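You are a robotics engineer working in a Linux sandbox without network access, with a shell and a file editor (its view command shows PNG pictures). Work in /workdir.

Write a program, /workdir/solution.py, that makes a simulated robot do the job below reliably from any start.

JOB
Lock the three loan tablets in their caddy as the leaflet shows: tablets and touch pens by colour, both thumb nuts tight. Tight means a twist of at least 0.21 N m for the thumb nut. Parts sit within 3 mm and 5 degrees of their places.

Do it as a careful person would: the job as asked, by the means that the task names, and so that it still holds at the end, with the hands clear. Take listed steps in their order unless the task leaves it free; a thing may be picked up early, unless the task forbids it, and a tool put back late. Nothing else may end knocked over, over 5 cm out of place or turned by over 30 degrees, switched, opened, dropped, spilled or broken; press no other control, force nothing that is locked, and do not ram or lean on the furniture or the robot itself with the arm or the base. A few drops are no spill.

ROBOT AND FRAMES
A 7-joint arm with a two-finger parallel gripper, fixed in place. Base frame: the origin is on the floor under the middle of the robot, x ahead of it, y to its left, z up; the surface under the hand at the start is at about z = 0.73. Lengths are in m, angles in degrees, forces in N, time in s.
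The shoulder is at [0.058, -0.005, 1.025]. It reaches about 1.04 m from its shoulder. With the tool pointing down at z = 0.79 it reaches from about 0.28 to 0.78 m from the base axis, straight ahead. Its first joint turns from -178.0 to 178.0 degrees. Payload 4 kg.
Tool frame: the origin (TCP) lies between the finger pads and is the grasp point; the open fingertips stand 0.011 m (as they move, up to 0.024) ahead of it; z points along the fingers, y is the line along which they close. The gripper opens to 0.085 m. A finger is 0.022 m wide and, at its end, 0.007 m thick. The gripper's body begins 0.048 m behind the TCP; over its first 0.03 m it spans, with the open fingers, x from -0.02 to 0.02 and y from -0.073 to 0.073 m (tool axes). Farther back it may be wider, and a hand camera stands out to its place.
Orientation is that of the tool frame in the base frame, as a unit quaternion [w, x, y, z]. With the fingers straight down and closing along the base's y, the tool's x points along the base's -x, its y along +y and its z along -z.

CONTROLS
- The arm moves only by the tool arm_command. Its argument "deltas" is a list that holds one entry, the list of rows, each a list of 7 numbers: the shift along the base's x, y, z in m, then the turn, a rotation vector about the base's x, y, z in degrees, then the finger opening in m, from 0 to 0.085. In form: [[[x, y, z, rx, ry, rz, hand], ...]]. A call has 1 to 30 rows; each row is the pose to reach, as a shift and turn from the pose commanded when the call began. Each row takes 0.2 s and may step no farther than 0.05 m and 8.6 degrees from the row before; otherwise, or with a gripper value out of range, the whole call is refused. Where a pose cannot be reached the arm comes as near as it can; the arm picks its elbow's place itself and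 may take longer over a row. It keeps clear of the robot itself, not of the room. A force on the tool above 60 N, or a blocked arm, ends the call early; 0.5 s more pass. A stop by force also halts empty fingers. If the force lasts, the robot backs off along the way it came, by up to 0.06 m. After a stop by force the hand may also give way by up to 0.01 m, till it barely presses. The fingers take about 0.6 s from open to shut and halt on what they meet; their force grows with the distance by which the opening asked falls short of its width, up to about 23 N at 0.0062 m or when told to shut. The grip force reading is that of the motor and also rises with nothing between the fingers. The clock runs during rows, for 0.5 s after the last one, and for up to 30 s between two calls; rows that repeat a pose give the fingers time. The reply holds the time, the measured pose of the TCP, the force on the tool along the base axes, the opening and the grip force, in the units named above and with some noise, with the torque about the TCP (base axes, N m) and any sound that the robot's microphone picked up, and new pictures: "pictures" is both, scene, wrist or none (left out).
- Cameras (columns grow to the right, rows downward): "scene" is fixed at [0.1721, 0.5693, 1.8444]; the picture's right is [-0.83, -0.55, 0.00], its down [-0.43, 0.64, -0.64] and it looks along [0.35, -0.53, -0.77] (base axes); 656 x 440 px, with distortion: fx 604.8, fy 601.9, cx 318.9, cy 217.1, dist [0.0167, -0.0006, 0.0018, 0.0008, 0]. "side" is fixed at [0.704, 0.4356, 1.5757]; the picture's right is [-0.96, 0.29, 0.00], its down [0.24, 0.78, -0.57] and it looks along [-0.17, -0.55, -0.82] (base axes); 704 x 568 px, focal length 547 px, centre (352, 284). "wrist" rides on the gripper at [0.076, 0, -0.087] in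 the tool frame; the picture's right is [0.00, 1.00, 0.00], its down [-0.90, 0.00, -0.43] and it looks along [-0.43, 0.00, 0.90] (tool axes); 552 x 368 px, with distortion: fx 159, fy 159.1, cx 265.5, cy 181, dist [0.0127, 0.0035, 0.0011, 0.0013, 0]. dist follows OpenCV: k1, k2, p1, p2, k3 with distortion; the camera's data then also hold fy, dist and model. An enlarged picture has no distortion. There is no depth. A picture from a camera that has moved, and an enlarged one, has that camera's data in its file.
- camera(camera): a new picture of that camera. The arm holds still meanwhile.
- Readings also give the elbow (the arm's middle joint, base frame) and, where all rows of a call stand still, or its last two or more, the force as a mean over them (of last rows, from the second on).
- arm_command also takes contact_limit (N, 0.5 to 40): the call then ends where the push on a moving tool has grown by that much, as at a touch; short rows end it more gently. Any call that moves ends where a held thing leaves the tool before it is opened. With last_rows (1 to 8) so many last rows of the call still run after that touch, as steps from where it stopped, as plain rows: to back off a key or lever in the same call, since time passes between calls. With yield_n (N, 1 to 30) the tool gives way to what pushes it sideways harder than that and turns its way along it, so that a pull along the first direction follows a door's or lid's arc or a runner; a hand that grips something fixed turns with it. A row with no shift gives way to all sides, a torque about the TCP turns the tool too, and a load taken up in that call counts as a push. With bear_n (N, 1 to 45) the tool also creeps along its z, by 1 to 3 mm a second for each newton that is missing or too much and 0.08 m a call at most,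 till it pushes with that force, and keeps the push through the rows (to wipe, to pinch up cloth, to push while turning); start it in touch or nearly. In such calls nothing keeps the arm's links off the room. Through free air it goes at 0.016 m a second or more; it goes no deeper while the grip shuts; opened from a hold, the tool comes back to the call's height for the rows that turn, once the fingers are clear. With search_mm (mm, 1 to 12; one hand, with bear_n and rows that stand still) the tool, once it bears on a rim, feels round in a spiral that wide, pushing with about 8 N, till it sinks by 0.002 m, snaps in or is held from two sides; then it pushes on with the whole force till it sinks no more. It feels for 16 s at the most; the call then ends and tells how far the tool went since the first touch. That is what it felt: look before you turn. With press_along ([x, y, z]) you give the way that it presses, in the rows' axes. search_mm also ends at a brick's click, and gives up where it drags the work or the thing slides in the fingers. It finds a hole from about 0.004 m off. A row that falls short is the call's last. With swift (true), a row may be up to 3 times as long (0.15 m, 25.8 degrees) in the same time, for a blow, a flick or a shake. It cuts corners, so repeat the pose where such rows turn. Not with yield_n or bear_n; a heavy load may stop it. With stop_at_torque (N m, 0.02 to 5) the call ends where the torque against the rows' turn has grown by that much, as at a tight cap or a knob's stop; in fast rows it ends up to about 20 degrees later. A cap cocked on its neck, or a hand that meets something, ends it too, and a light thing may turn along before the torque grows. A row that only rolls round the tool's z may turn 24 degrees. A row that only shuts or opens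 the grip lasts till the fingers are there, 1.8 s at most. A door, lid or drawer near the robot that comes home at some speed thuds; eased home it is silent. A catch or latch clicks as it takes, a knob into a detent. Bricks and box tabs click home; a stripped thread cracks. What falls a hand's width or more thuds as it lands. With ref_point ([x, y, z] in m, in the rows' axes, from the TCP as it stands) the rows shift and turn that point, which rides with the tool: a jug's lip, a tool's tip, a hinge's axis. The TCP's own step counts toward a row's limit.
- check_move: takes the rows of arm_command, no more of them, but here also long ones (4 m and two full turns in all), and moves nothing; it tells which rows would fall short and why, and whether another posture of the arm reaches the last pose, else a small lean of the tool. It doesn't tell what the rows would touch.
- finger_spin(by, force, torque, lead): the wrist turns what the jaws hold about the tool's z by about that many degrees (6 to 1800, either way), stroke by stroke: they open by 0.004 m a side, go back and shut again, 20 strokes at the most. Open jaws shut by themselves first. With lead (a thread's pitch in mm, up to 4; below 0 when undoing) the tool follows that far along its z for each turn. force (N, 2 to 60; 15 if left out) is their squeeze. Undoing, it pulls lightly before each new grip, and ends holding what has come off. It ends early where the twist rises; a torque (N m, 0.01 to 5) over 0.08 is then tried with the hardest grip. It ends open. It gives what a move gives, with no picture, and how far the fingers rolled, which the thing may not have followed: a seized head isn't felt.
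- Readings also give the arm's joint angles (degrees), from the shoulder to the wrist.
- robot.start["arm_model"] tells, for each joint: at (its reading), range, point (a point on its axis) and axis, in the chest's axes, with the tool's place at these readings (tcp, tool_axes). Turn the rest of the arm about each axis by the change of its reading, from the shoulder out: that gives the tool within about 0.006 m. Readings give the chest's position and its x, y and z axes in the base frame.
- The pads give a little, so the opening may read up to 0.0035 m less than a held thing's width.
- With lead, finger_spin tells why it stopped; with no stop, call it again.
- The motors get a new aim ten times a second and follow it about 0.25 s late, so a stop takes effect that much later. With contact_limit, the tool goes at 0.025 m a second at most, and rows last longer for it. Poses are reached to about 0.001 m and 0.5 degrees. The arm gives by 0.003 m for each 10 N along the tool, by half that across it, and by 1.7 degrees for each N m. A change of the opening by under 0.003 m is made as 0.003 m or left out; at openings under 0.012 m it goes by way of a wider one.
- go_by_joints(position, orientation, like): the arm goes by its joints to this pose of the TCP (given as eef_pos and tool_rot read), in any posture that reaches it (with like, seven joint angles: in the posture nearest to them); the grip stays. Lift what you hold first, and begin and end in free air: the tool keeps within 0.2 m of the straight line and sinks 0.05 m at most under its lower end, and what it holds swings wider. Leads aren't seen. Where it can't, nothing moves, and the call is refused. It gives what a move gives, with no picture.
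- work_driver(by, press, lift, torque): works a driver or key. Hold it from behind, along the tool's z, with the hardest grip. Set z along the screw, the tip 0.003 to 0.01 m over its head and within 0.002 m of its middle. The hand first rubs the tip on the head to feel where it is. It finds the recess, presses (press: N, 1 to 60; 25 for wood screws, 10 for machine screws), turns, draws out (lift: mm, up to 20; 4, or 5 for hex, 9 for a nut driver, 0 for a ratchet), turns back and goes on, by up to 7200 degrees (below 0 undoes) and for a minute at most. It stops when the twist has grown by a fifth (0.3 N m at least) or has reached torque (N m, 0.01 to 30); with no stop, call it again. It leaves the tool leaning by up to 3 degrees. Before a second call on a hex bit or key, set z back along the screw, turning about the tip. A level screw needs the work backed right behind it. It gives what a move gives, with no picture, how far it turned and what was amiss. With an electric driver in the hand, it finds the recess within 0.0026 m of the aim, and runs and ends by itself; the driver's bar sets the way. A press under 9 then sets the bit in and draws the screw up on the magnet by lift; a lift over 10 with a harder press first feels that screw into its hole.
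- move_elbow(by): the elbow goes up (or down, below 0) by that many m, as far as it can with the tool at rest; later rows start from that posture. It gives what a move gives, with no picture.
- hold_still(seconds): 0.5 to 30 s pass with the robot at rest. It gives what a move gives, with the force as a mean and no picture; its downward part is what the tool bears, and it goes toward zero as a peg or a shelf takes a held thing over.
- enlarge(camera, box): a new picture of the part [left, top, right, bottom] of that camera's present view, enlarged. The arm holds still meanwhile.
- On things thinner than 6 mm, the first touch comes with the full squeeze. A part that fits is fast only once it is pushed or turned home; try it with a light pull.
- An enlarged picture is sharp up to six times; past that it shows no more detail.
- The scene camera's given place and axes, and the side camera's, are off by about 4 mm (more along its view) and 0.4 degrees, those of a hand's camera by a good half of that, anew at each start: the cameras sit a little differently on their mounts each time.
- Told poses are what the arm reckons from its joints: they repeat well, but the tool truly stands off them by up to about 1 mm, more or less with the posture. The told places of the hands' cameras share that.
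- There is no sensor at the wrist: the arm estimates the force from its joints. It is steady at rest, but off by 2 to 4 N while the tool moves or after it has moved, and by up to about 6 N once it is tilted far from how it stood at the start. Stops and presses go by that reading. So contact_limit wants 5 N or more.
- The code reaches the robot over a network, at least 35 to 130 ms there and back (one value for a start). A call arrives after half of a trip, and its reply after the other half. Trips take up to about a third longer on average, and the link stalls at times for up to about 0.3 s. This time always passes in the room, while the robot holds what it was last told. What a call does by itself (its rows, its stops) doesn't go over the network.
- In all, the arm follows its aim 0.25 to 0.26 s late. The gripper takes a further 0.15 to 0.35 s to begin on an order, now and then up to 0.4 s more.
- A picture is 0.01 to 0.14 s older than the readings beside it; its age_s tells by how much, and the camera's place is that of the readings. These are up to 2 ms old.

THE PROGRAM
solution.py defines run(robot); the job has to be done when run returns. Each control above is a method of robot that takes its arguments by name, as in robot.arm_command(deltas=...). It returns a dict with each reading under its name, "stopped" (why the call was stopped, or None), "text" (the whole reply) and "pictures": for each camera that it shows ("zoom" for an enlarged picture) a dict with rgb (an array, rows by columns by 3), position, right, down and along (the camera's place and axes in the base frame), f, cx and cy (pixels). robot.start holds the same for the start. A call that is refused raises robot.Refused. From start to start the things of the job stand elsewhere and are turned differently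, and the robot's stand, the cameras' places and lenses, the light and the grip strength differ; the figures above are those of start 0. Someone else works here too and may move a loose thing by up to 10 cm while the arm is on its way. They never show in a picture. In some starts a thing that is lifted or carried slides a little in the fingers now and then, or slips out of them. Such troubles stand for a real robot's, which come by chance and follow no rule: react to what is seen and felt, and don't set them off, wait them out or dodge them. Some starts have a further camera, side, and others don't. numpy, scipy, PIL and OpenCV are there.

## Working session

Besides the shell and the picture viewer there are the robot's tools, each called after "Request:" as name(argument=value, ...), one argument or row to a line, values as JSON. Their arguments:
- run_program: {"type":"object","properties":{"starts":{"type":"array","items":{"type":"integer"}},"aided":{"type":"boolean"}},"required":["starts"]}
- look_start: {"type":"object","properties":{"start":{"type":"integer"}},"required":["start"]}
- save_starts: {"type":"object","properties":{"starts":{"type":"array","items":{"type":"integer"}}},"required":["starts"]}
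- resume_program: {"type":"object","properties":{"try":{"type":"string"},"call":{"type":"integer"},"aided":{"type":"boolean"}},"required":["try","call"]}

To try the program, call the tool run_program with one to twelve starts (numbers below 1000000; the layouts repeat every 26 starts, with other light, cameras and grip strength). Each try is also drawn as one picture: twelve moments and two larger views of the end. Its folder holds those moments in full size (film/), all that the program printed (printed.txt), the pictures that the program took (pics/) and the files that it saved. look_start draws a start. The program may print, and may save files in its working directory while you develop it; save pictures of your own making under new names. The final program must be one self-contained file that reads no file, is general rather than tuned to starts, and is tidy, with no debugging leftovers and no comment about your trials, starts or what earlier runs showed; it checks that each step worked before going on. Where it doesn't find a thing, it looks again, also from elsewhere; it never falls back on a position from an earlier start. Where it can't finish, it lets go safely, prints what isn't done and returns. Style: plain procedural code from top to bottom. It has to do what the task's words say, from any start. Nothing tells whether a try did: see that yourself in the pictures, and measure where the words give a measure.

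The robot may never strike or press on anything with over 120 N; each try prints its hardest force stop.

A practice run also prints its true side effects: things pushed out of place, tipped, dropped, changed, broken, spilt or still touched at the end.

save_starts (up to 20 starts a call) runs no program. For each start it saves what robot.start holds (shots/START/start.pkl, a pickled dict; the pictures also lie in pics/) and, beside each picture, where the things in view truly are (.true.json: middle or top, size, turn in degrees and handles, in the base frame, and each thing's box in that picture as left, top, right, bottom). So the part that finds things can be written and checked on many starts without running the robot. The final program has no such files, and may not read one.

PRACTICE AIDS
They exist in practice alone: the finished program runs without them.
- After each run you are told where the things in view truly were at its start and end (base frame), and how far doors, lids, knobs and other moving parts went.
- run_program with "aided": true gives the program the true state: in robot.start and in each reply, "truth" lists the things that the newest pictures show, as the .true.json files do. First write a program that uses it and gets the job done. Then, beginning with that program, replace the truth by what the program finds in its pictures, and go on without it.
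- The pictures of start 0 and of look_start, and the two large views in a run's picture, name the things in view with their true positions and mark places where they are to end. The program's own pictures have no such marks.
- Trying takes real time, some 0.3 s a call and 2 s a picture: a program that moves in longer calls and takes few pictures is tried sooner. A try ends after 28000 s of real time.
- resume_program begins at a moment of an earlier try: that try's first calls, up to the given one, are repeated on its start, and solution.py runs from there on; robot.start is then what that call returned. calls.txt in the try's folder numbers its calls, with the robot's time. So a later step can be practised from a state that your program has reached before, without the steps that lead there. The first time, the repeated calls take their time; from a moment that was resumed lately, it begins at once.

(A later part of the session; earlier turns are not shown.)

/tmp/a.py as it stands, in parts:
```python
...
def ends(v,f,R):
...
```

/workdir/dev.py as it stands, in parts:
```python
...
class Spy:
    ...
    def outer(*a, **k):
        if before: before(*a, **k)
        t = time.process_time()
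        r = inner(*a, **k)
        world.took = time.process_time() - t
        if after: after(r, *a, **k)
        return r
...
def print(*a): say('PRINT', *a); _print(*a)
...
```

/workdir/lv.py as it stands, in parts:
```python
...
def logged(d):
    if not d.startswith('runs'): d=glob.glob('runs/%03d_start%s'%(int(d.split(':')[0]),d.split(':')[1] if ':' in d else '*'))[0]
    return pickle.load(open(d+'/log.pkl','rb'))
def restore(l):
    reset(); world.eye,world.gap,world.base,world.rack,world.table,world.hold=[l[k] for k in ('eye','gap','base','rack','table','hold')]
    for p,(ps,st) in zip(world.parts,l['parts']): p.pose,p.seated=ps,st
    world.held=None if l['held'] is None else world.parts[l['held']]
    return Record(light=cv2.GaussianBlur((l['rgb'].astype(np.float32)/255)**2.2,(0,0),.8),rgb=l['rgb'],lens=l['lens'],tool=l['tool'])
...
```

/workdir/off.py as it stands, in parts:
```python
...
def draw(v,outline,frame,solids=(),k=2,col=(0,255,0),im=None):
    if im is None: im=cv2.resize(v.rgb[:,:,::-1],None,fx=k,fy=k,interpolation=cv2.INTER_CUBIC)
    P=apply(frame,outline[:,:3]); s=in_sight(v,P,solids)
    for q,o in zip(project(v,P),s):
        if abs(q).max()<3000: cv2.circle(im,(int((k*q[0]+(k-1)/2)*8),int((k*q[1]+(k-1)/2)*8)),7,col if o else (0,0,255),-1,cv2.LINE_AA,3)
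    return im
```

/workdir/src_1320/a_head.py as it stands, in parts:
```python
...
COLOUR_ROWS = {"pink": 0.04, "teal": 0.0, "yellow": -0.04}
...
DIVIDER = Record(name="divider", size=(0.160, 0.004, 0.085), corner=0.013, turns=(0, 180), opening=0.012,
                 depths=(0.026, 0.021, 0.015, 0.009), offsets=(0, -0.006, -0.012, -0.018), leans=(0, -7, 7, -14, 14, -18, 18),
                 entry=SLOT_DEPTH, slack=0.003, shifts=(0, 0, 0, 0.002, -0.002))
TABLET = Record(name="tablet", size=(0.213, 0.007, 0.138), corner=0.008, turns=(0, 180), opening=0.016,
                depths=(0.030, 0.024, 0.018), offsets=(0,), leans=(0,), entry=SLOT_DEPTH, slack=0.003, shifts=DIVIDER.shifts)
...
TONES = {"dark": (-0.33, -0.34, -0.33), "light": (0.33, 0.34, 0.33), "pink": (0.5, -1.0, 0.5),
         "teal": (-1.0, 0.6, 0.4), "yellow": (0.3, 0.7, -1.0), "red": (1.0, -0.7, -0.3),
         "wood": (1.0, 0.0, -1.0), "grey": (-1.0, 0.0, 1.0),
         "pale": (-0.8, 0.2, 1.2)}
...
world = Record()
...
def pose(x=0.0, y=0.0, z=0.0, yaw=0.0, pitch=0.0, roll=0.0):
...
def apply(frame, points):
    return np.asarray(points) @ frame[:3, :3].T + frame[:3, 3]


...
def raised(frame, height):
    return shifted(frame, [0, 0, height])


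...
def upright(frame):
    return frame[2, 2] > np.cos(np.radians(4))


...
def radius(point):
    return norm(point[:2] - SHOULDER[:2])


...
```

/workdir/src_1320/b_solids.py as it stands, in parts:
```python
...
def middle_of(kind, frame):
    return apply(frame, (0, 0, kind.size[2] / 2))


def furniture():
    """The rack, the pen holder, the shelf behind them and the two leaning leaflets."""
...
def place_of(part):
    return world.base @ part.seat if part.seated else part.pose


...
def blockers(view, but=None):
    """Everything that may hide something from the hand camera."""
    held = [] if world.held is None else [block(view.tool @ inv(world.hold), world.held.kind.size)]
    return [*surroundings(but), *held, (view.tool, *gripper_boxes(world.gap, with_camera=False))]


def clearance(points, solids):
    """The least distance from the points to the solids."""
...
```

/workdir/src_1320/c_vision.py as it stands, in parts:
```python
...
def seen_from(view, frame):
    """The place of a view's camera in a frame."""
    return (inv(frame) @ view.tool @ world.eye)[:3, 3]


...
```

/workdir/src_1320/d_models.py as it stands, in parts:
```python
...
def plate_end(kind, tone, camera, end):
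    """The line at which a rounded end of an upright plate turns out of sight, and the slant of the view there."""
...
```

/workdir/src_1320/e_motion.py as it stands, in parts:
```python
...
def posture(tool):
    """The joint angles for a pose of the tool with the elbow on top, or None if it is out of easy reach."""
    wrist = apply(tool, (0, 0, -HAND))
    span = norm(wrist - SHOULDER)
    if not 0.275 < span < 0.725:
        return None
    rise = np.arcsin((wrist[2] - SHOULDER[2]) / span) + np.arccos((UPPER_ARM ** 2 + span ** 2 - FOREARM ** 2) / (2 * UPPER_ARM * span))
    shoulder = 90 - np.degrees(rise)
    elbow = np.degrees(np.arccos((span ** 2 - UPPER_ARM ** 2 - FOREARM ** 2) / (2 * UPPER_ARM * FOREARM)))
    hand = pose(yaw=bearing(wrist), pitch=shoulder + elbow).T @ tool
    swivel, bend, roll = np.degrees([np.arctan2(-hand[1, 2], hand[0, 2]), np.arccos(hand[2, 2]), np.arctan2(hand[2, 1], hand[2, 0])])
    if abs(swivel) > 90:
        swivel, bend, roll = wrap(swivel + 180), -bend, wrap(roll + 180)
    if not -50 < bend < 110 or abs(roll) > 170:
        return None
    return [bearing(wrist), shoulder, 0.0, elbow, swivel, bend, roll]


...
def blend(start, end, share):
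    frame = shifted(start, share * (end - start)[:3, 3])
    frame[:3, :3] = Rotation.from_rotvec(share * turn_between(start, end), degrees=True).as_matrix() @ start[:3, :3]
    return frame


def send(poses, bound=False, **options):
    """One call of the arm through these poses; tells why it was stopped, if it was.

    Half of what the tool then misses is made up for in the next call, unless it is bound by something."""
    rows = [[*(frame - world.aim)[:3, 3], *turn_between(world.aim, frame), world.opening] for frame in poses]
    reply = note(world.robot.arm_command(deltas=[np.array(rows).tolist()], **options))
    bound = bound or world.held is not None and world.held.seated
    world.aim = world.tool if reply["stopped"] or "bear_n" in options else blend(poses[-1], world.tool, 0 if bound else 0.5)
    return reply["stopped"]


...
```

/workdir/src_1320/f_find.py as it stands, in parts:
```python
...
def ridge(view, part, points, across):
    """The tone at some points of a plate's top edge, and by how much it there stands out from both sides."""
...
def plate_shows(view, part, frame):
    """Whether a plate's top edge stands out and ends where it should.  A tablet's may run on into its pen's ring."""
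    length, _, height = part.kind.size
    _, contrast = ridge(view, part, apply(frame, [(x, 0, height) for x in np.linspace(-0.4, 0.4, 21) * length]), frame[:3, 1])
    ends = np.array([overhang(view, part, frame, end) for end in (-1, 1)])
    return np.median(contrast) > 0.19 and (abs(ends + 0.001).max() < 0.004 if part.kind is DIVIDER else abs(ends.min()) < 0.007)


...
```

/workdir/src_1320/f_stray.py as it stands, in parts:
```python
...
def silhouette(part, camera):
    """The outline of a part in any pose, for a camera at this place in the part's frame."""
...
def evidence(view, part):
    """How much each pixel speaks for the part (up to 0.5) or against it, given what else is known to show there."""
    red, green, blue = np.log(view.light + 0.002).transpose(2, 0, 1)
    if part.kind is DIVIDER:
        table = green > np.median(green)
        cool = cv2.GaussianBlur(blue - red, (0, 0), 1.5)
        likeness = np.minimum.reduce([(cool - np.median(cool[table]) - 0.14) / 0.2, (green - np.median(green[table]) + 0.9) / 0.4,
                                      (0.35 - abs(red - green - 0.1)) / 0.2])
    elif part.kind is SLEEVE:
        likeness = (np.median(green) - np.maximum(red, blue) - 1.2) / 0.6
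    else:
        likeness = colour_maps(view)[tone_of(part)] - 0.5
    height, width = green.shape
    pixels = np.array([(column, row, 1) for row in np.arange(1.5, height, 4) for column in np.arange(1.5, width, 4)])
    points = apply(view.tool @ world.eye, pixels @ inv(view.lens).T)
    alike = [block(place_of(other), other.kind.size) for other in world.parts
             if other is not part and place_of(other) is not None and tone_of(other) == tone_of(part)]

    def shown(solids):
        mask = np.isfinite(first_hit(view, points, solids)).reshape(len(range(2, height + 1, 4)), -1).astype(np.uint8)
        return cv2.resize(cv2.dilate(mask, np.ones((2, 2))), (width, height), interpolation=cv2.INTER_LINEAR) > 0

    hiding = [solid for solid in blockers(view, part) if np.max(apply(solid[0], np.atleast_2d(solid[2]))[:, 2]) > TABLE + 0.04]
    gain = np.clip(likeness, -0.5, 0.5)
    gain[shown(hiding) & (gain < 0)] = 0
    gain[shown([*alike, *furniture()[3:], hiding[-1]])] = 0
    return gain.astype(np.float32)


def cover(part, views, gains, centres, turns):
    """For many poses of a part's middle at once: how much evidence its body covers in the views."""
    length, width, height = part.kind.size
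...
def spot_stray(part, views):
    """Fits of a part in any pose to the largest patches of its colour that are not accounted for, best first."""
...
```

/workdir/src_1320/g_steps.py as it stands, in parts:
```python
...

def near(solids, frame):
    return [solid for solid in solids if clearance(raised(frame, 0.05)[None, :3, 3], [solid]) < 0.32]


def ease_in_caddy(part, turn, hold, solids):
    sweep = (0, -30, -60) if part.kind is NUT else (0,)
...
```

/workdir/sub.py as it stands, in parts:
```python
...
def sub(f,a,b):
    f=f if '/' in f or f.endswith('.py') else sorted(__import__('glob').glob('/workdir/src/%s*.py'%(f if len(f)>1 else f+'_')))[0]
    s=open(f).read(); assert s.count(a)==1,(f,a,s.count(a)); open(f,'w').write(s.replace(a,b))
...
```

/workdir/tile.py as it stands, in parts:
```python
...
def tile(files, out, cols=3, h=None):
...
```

View /workdir/pics/t.png

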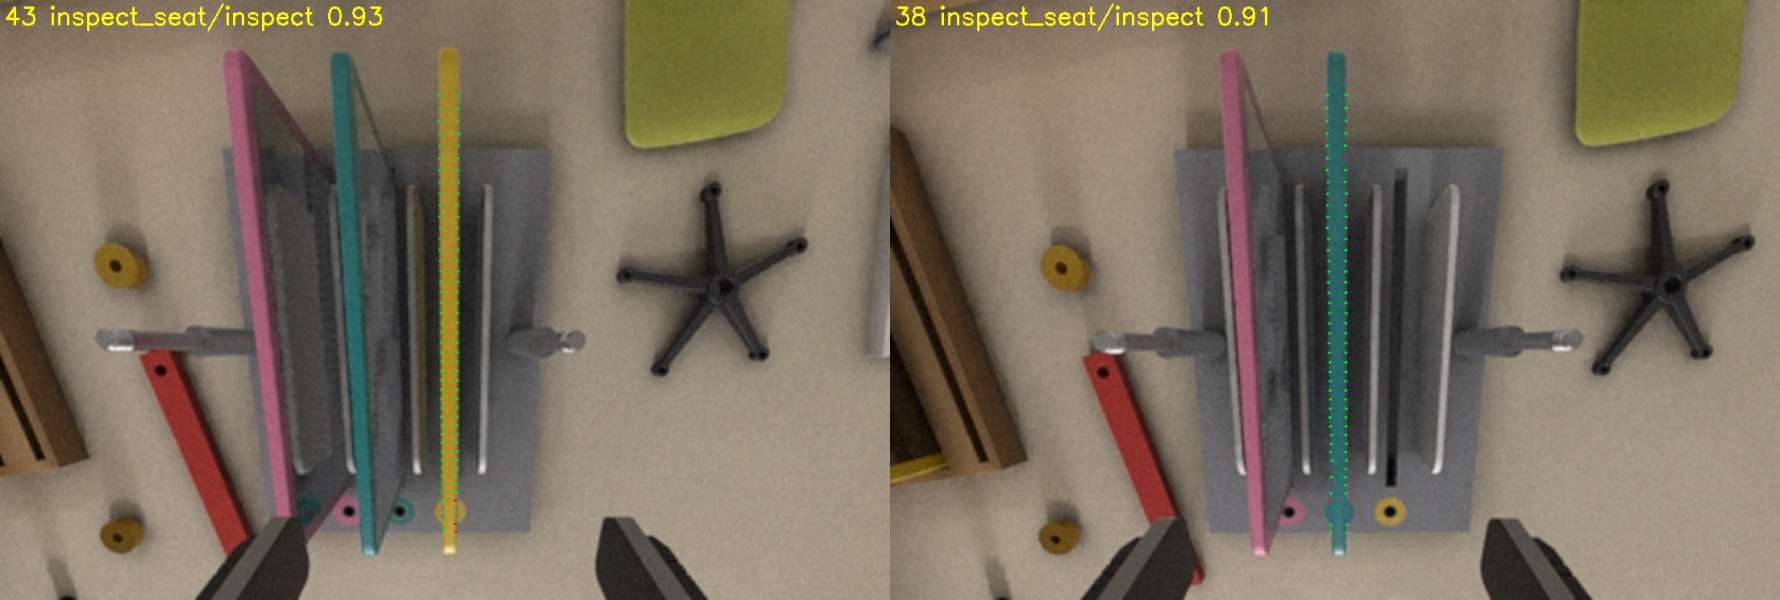

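```bash
cd /workdir && cat > t32.py <<'EOF'
from lv import *
import collections
R=collections.defaultdict(list)
def over(view,part,frame,end,mode):
    shifts = np.arange(-0.02, 0.02, 0.00025)
    place = plate_end(part.kind, "light", seen_from(view, frame), end)[0][:, :3].mean(0)
    tone, contrast = ridge(view, part, apply(frame, place + np.outer(shifts, [end, 0, 0])), frame[:3, 1])
    alike = tone - np.median(tone[:20]) + 0.6 if mode==0 else 9+0*tone if mode==1 else tone - np.median(tone[:20]) + max(0.6,0.75*np.median(contrast[:20]))
    return shifts[np.cumsum(np.clip(np.minimum(contrast - 0.19, alike), -0.1, 0.1)).argmax()]
for d in sorted(glob.glob('runs/06[37]_start*')):
    L=logged(d)
    for n,l in enumerate(L):
        if not l['tag'].endswith('/inspect') or not l['fits']: continue
        s,o,f,e=l['fits'][0]
        if s<0.6: continue
        h=o[:,2].max()
        kind=TABLET if abs(h-.138)<1e-4 else DIVIDER if abs(h-.085)<1e-4 else None
        if kind is None: continue
        v=restore(l)
        col=None if kind is DIVIDER else [c for c in COLOUR_ROWS if np.allclose(TONES[c],o[0,9:])][0]
        part=Record(kind=kind,colour=col)
        R[(kind.name,col,l['tag'][:12])].append([[over(v,part,f,e,m)*1000 for e in (-1,1)] for m in (0,1,2)])
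for k,a in R.items():
    a=np.array(a); print(k,len(a))
    for m in range(3):
        mn=a[:,m].min(1); mx=a[:,m].max(1)
        print('   mode',m,'min end',np.percentile(mn,[0,5,50,95,100]),'max end',np.percentile(mx,[0,5,50,95,100]))
EOF
export OMP_NUM_THREADS=1 OPENBLAS_NUM_THREADS=1; python3 t32.py
```

```text
('divider', None, 'inspect_plac') 99
   mode 0 min end [-0.5  -0.5   0.    0.25  0.25] max end [0.   0.25 0.5  0.75 1.25]
   mode 1 min end [-0.25 -0.02  0.25  0.75  0.75] max end [ 0.5   0.75  1.   15.75 16.75]
   mode 2 min end [-0.25 -0.02  0.25  0.75  0.75] max end [ 0.5   0.75  1.   15.75 16.75]
('divider', None, 'inspect_seat') 94
   mode 0 min end [-3.   -0.25  0.    0.25  0.5 ] max end [-0.25  0.25  0.5   0.75  0.75]
   mode 1 min end [-1.75  0.    0.25  0.5   0.75] max end [-0.25  0.5   1.    1.25  1.25]
   mode 2 min end [-1.75  0.    0.25  0.5   0.75] max end [-0.25  0.5   1.    1.25  1.25]
('tablet', 'pink', 'inspect_plac') 23
   mode 0 min end [-0.75 -0.72 -0.25  0.25  0.5 ] max end [0.   0.25 0.5  1.   1.  ]
   mode 1 min end [-0.75 -0.72  0.    0.25  0.5 ] max end [0.25 0.25 0.75 1.25 1.25]
   mode 2 min end [-0.75 -0.72 -0.25  0.25  0.5 ] max end [0.25 0.25 0.75 1.   1.  ]
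('tablet', 'pink', 'inspect_seat') 45
   mode 0 min end [-1.25 -1.25  0.    1.5   1.75] max end [ 0.    0.25  2.   12.2  15.  ]
   mode 1 min end [-1.25 -1.    0.    1.7   1.75] max end [ 0.    0.3   2.   12.45 15.  ]
   mode 2 min end [-1.25 -1.2   0.    1.5   1.75] max end [ 0.    0.25  2.   12.2  15.  ]
('tablet', 'teal', 'inspect_plac') 24
   mode 0 min end [-5.5  -5.5  -4.75 -2.32 -2.25] max end [-1.75 -1.46 -0.75 -0.25  0.  ]
   mode 1 min end [-1.25 -0.71  0.13  0.5   0.5 ] max end [0.25 0.54 1.   1.5  2.  ]
   mode 2 min end [-1.75 -1.46 -0.75 -0.25  0.  ] max end [-0.5  -0.25  0.25  0.96  1.  ]
('tablet', 'teal', 'inspect_seat') 45
   mode 0 min end [-6.5  -6.   -3.25  0.2   0.5 ] max end [-1.5  -0.95  0.25 10.45 13.  ]
   mode 1 min end [-1.25 -1.    0.    2.    2.5 ] max end [ 0.25  0.8   2.25 13.2  15.75]
   mode 2 min end [-4.  -2.7 -1.5  1.5  1.5] max end [-0.5   0.25  1.75 11.5  14.25]
('tablet', 'yellow', 'inspect_seat') 45
   mode 0 min end [-7.25 -6.7  -3.   -0.05  0.5 ] max end [-2.   -1.5   0.   11.45 13.5 ]
   mode 1 min end [-0.75 -0.5   0.25  1.95  2.25] max end [-0.25  0.3   2.   13.2  16.25]
   mode 2 min end [-1.5  -0.95  0.    1.75  1.75] max end [-0.25  0.25  2.   13.15 16.  ]
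('tablet', 'yellow', 'inspect_plac') 22
   mode 0 min end [-7.   -6.74 -6.   -5.51 -5.25] max end [-2.25 -1.5  -1.25 -0.75 -0.5 ]
   mode 1 min end [-1.   -0.72  0.25  0.74  1.  ] max end [-0.5   0.01  0.75  1.25  1.25]
   mode 2 min end [-4.5  -4.24 -1.25 -0.25  0.  ] max end [-1.   -0.75  0.75  1.25  1.25]
```

```bash
cd /workdir && cat sub.py && cat > p.py <<'EOF'
from sub import *
sub('f_find','''    alike = tone - np.median(tone[:20]) + 0.6
''','''    alike = tone - np.median(tone[:20]) + 0.6 if part.kind is DIVIDER else np.inf      # a tablet's ends shine too much for this
''')
sub('f_find','''(abs(ends + 0.001).max() < 0.004 if part.kind is DIVIDER else abs(ends.min()) < 0.007)''','''(abs(ends + 0.001).max() < 0.004 if part.kind is DIVIDER else abs(ends.min() - 0.0005) < 0.005)''')
sub('g_steps','''def near(solids, frame):
    return [solid for solid in solids if clearance(raised(frame, 0.05)[None, :3, 3], [solid]) < 0.32]
''','''def near(solids, frame):
    """The solids round a place, the upright ones drawn down to the floor, as the hand comes and goes from above."""
    close = [solid for solid in solids if clearance(raised(frame, 0.05)[None, :3, 3], [solid]) < 0.32]
    return [(place, [*low[:2], -1] if upright(place) else low, high) for place, low, high in close]
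''')
sub('e_motion','''    if not 0.275 < span < 0.725:
''','''    if not 0.275 < span < 0.725 or radius(tool[:3, 3]) < 0.13:
''')
sub('e_motion','''    Half of what the tool then misses is made up for in the next call, unless it is bound by something."""''','''    Half of a small miss is made up for in the next call, unless the tool is bound by something."""''')
sub('e_motion','''    world.aim = world.tool if reply["stopped"] or "bear_n" in options else blend(poses[-1], world.tool, 0 if bound else 0.5)
''','''    astray = reply["stopped"] or "bear_n" in options or not bound and norm((world.tool - poses[-1])[:3, 3]) > 0.005
    world.aim = world.tool if astray else blend(poses[-1], world.tool, 0 if bound else 0.5)
''')
EOF
python3 p.py; cat tstray.py; ls -d runs/066*; grep -h "FALL\|STOP" runs/066_*/printed.txt
```

```text
import re
def sub(f,a,b):
    f=f if '/' in f or f.endswith('.py') else sorted(__import__('glob').glob('/workdir/src/%s*.py'%(f if len(f)>1 else f+'_')))[0]
    s=open(f).read(); assert s.count(a)==1,(f,a,s.count(a)); open(f,'w').write(s.replace(a,b))
def func(f,name,new):
    """replaces a top-level function"""
    f=f if '/' in f or f.endswith('.py') else sorted(__import__('glob').glob('/workdir/src/%s*.py'%(f if len(f)>1 else f+'_')))[0]
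    s=open(f).read(); m=re.search(r'^def %s\(.*?(?=^(?:def |# ---|@|[A-Z_]+ = )|\Z)'%name,s,re.S|re.M); assert m,name
    open(f,'w').write(s[:m.start()]+(new.strip('\n')+'\n\n\n' if new.strip() else '')+s[m.end():])
from lv import *
import re
from multiprocessing import Pool
def cases(pattern):
    for d in sorted(glob.glob(pattern)):
        for l in open(d+'/printed.txt'):
            m=re.match(r'DROP .* (\d+) h .* views (\d+) .* at \[([^\]]*)\] yaw \S+ tilt (\d+)',l)
            if m: yield d,int(m.group(1)),int(m.group(2)),np.array([float(x) for x in m.group(3).split()])/1000,int(m.group(4))
def one(c):
    d,idx,n,at,tilt=c; L=logged(d); V=[restore(L[k]) for k in range(n,n+4)]; part=world.parts[idx]; t=time.time()
    F=spot_stray(part,V); at=apply(world.rack,at); at[2]+=0
    out='%s %s tilt %d:'%(d[5:],part.kind.name,tilt)
    for f in F[:1]+[f for f in F if norm(f.pose[:3,3]-F[0].pose[:3,3])>.12][:1]:
        out+=' | %s tilt %.0f sh %.2f su %.2f'%(np.round((apply(f.pose,(0,0,part.kind.size[2]/2))-at)*1000,1),np.degrees(np.arccos(f.pose[2,2])),f.share,f.support)
    if len(sys.argv)>2:
        ims=[]
        for v in V:
            g=evidence(v,part); im=cv2.resize((v.rgb[:,:,::-1]*(0.5+g[:,:,None]*.9)).astype(np.uint8),None,fx=2,fy=2)
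            if F: draw(v,silhouette(part,seen_from(v,F[0].pose)),F[0].pose,blockers(v,part),im=im)
            ims.append(im)
        return out,ims
    return out+' %.0fs'%(time.time()-t),[]
if __name__=='__main__':
    C=list(cases('runs/%s*'%sys.argv[1]))
    if len(sys.argv)>2: C=[c for c in C if '%s:%d'%(c[0].split('start')[1],c[1]) in sys.argv[2].split(',')]
    ims=[]
    with Pool(2) as P:
        for o,i in P.imap(one,C): print(o,flush=True); ims+=i
    if ims: tile(ims,'pics/t.png',4,300)
runs/066_start0
runs/066_start1
runs/066_start10
runs/066_start13
runs/066_start15
runs/066_start18
runs/066_start2
runs/066_start5
runs/066_start6
runs/066_start8
FALL teal tablet idx 5 call 163 t 8.9
FALL yellow tablet idx 6 call 261 t 10.7
STOP yellow tablet: it was not found
FALL pink tablet idx 4 call 130 t 7.7
FALL teal tablet idx 5 call 180 t 12.1
STOP teal tablet: it was not found
FALL pink tablet idx 4 call 131 t 8.4
STOP pink tablet: no grip
FALL pink tablet idx 4 call 128 t 7.8
STOP pink tablet: it was not found
FALL teal tablet idx 5 call 182 t 13.7
FALL pink tablet idx 4 call 147 t 11.2
FALL teal tablet idx 5 call 252 t 7.9
FALL yellow tablet idx 6 call 360 t 14.1
STOP yellow tablet: no grip
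FALL pink tablet idx 4 call 144 t 10.3
FALL yellow tablet idx 6 call 218 t 11.1
STOP yellow tablet: it was not found
FALL pink tablet idx 4 call 159 t 7.4
FALL teal tablet idx 5 call 209 t 13.2
STOP teal tablet: it was not found
FALL pink tablet idx 4 call 158 t 10.8
STOP pink tablet: it was not found
```

```bash
cd /workdir && cat > ttab.py <<'EOF'
from lv import *
import re
from multiprocessing import Pool
def cases(pat='runs/066_*'):
    for d in sorted(glob.glob(pat)):
        falls=[(int(m.group(1)),int(m.group(2))) for m in re.finditer(r'FALL .*tablet idx (\d+) call (\d+)',open(d+'/printed.txt').read())]
        L=logged(d)
        for k,(idx,call) in enumerate(falls):
            end=falls[k+1][1] if k+1<len(falls) else 1e9
            ns=[n for n,l in enumerate(L) if call<l['call']<end and l['tag']=='search_stray/views_about']
            if ns: yield d,idx,ns[0]
def true_tab(l,idx):
    restore(l); T=[t for t in l['truth'] if t['name']=='loan tablet']
    others=[middle_of(TABLET,place_of(p)) for k,p in enumerate(world.parts) if p.kind is TABLET and k!=idx]
    T=[t for t in T if all(norm(t['centre']-o)>0.005 for o in others)]
    return T[0] if T else None
def one(c):
    d,idx,n=c; L=logged(d); ns=[k for k in range(n,n+4) if L[k]['tag']=='search_stray/views_about']
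    tr=[t for t in (true_tab(L[k],idx) for k in ns) if t]
    V=[restore(L[k]) for k in ns]; part=world.parts[idx]; t=time.time()
    F=spot_stray(part,V)
    out='%s %d v%d'%(d[5:],idx,n)+(' tilt %d'%tr[0]['tilt'] if tr else ' ?')
    for f in F[:2]:
        out+=' | %s tilt %.0f sh %.2f su %.2f'%(np.round((middle_of(TABLET,f.pose)-(tr[0]['centre'] if tr else 0))*1000,1),np.degrees(np.arccos(f.pose[2,2])),f.share,f.support)
    ims=[]
    for v in V:
        g=evidence(v,part); im=cv2.resize((v.rgb[:,:,::-1]*(0.65+g[:,:,None]*.7)).astype(np.uint8),None,fx=2,fy=2)
        if F: draw(v,silhouette(part,seen_from(v,F[0].pose)),F[0].pose,blockers(v,part),im=im)
        ims.append(im)
    return out+' %.0fs'%(time.time()-t),ims
if __name__=='__main__':
    C=list(cases(*sys.argv[2:3]))
    if len(sys.argv)>1 and sys.argv[1]!='all': C=[C[int(k)] for k in sys.argv[1].split(',')]
    ims=[]
    with Pool(2) as P:
        for o,i in P.imap(one,C): print(o,flush=True); ims+=i
    tile(ims,'pics/t.png',4,300 if len(ims)<=20 else 220)
EOF
export OMP_NUM_THREADS=1 OPENBLAS_NUM_THREADS=1; python3 ttab.py all
```

```text
066_start0 6 v66 tilt 90 | [91.8 -8.5 48.5] tilt 95 sh 0.28 su 0.18 | [ 89.7 -18.2  60.7] tilt 95 sh 0.27 su 0.18 7s
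066_start1 5 v45 tilt 96 | [133.5  -1.  102.1] tilt 83 sh 0.45 su 0.15 | [133.2   1.6 102. ] tilt 97 sh 0.45 su 0.15 7s
066_start10 4 v35 tilt 12 | [ 27.5  -4.4 -23.1] tilt 33 sh 0.20 su 0.08 | [ 27.5  -4.5 -22.7] tilt 147 sh 0.20 su 0.08 7s
066_start13 4 v33 tilt 13 | [  1.3 -22.5 -11.1] tilt 34 sh 0.29 su 0.19 | [ 14.9 -29.7 -42.6] tilt 137 sh 0.22 su 0.08 6s
066_start18 4 v36 tilt 11 | [13.7 -3.7 15.8] tilt 8 sh 0.51 su 0.23 | [ 41.7   1.5 -34.1] tilt 174 sh 0.35 su 0.13 6s
066_start18 5 v75 tilt 15 | [ 0.8 15.4 -1.8] tilt 4 sh 0.47 su 0.30 | [ 0.7 15.3 -1.7] tilt 4 sh 0.47 su 0.30 8s
066_start18 6 v115 tilt 18 | [ -7.6 -17.5 -15.9] tilt 151 sh 0.21 su 0.10 | [ -7.8 -17.3 -15.9] tilt 151 sh 0.21 su 0.09 7s
066_start2 6 v51 tilt 83 | [122.6   5.  112. ] tilt 85 sh 0.29 su 0.08 | [ -38.4 -276.9   56.1] tilt 166 sh 0.16 su 0.05 7s
066_start6 5 v48 tilt 28 | [ -3.1  14.4 -19.9] tilt 119 sh 0.29 su 0.16 | [ -4.   15.  -18.8] tilt 62 sh 0.27 su 0.16 9s
066_start8 4 v37 tilt 90 | [109.   -3.5 -24.6] tilt 76 sh 0.44 su 0.23 | [91.2 41.3 40.3] tilt 144 sh 0.35 su 0.19 8s
```

View /workdir/pics/t.png

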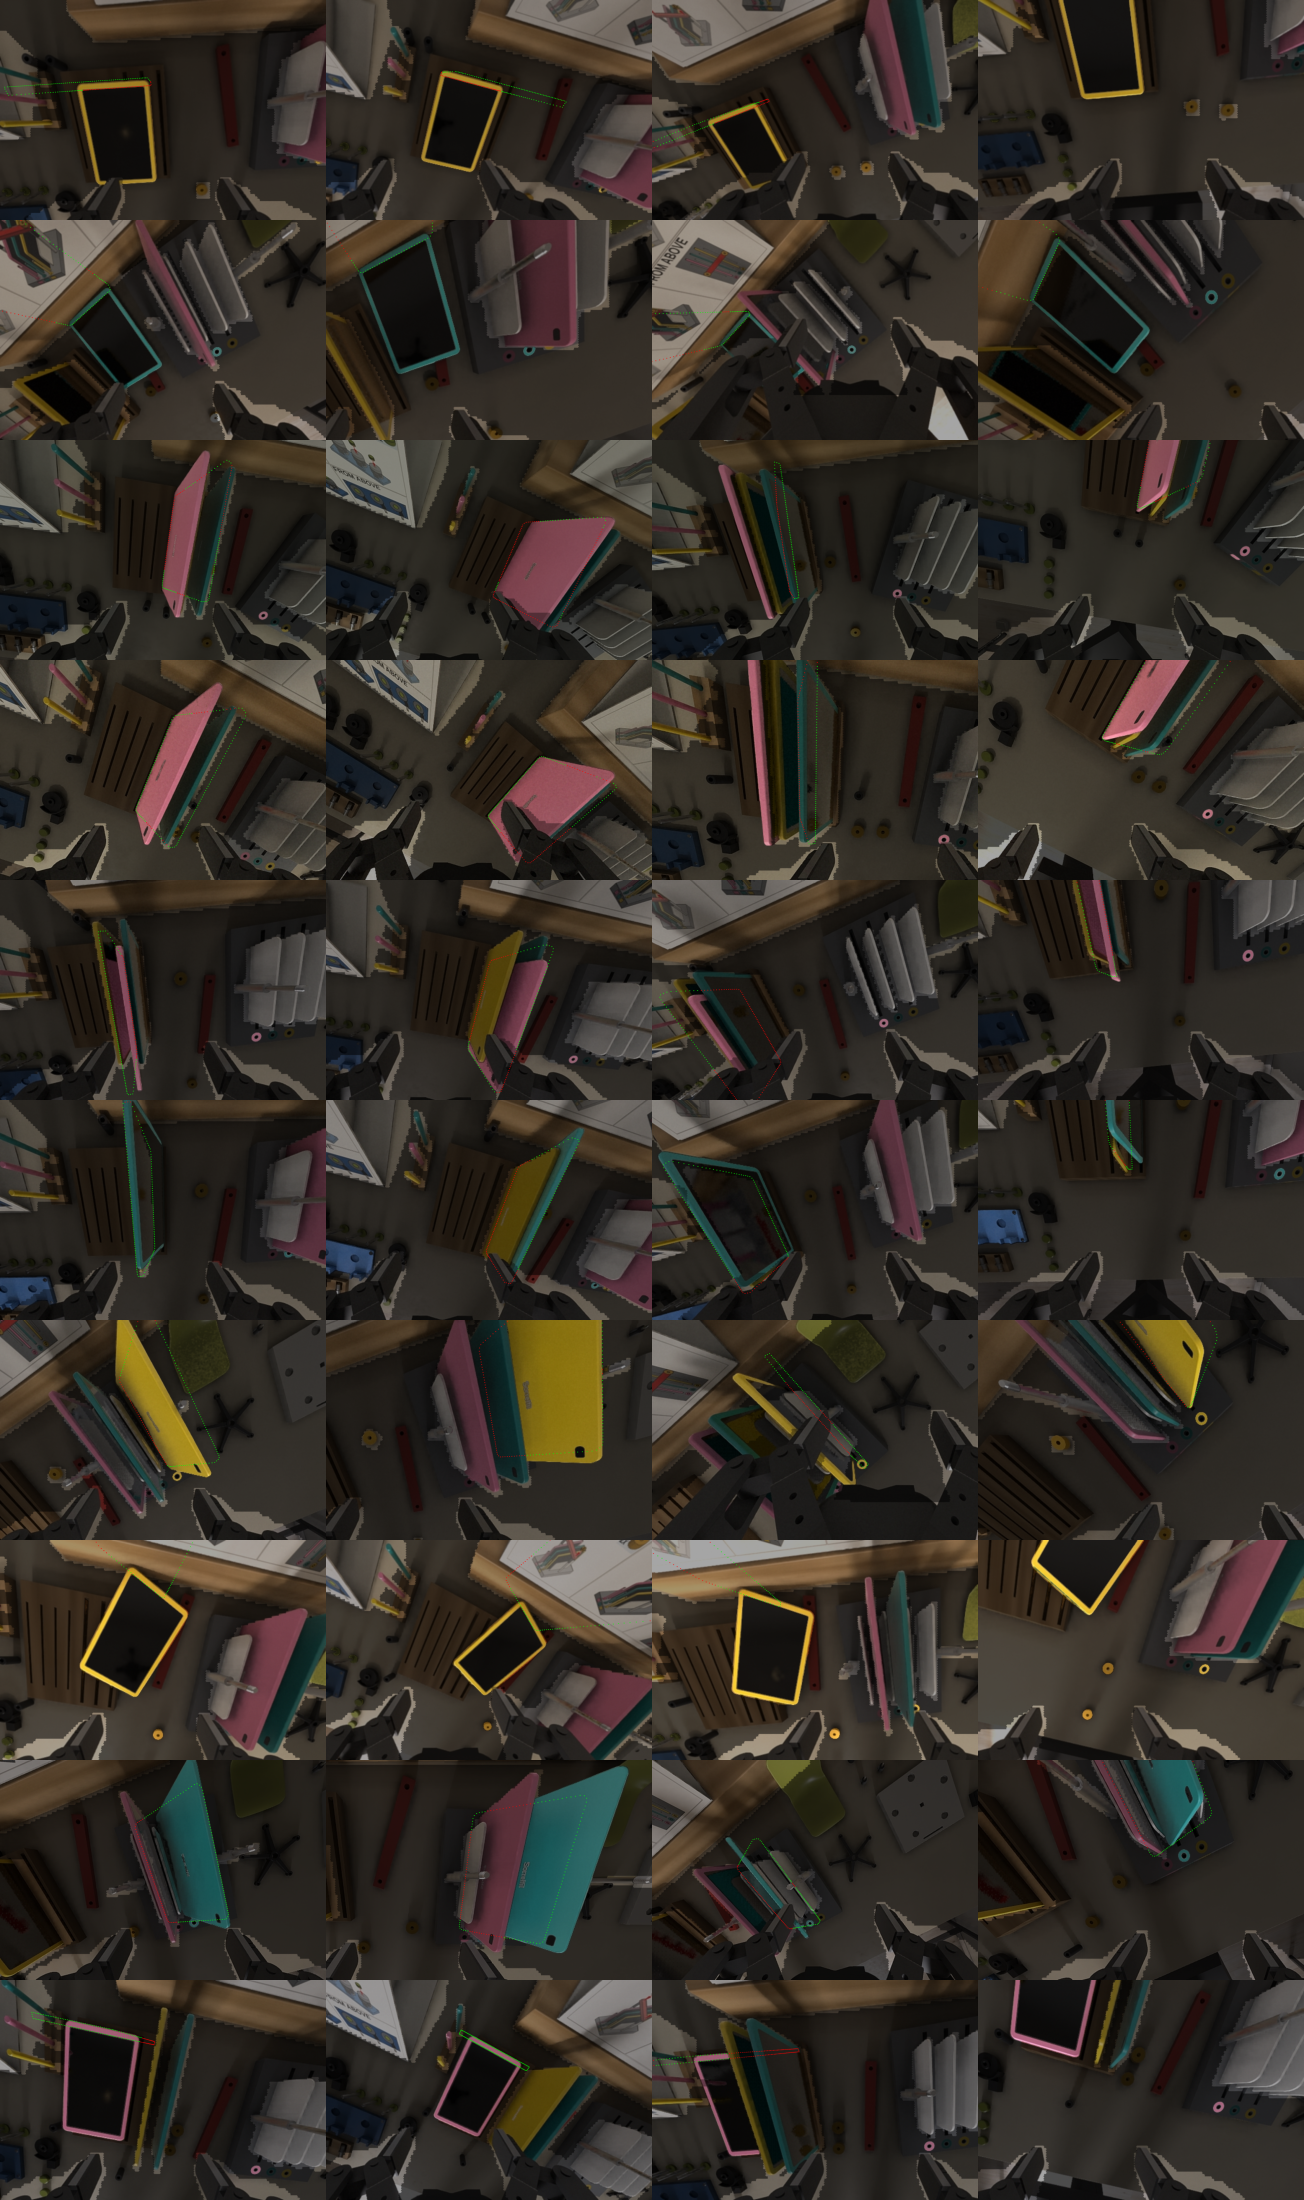

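```bash
cd /workdir && cat > p.py <<'EOF'
from sub import *
sub('f_stray','''    gain[shown([*alike, *furniture()[3:], hiding[-1]])] = 0
    return gain.astype(np.float32)
''','''    gain[shown([*alike, *furniture()[3:], hiding[-1]])] = 0
    if part.kind is TABLET:     # its screen shows as a dark field in a coloured frame
        for border in cv2.findContours((gain > 0.1).astype(np.uint8), cv2.RETR_EXTERNAL, cv2.CHAIN_APPROX_SIMPLE)[0]:
            cv2.fillConvexPoly(gain, cv2.convexHull(border), 0.5)
    return gain
''')
sub('f_stray','''    gain = np.clip(likeness, -0.5, 0.5)
''','''    gain = np.clip(likeness, -0.5, 0.5).astype(np.float32)
''')
EOF
python3 p.py; sed -i 's/gain = np.clip(likeness, -0.5, 0.5).astype(np.float32)/gain = np.clip(likeness, -0.5, 0.5).astype(np.float32, order="C")/' src/f_stray.py; export OMP_NUM_THREADS=1 OPENBLAS_NUM_THREADS=1; python3 ttab.py all
```

```text
066_start0 6 v66 tilt 90 | [ 1.   1.  -1.3] tilt 91 sh 0.72 su 0.60 | [ 0.9  1.  -1.2] tilt 91 sh 0.72 su 0.59 5s
066_start1 5 v45 tilt 96 | [ 2.   1.5 -0.1] tilt 99 sh 0.67 su 0.55 | [ 2.1  1.5 -0.1] tilt 81 sh 0.66 su 0.55 9s
066_start10 4 v35 tilt 12 | [ 24.4 -18.2 -14.3] tilt 40 sh 0.28 su 0.17 | [ 28.   -5.2 -15.2] tilt 146 sh 0.22 su 0.11 5s
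066_start13 4 v33 tilt 13 | [  0.  -21.1  -9.8] tilt 147 sh 0.30 su 0.20 | [ -3.6 -22.  -10.6] tilt 147 sh 0.29 su 0.20 7s
066_start18 4 v36 tilt 11 | [13.7 -3.7 15.8] tilt 8 sh 0.51 su 0.23 | [ 15.5   2.  -10.1] tilt 171 sh 0.44 su 0.19 7s
066_start18 5 v75 tilt 15 | [ 0.1 -1.6  0.7] tilt 15 sh 0.87 su 0.56 | [ 0.2 -1.6  0.7] tilt 165 sh 0.86 su 0.56 12s
066_start18 6 v115 tilt 18 | [-0.3 -1.1  2.2] tilt 18 sh 0.78 su 0.47 | [-0.3 -1.1  2.2] tilt 162 sh 0.77 su 0.46 10s
066_start2 6 v51 tilt 83 | [ 3.7 -0.2 -1.4] tilt 96 sh 0.61 su 0.53 | [ 3.6 -0.3 -1.4] tilt 84 sh 0.60 su 0.52 10s
066_start6 5 v48 tilt 28 | [ 1.9  0.2 -0.3] tilt 153 sh 0.57 su 0.37 | [ -3.5  15.  -18.8] tilt 62 sh 0.30 su 0.17 7s
066_start8 4 v37 tilt 90 | [-0.1  1.7 -0.8] tilt 91 sh 0.80 su 0.60 | [-0.3  1.8 -0.8] tilt 91 sh 0.77 su 0.58 6s
```

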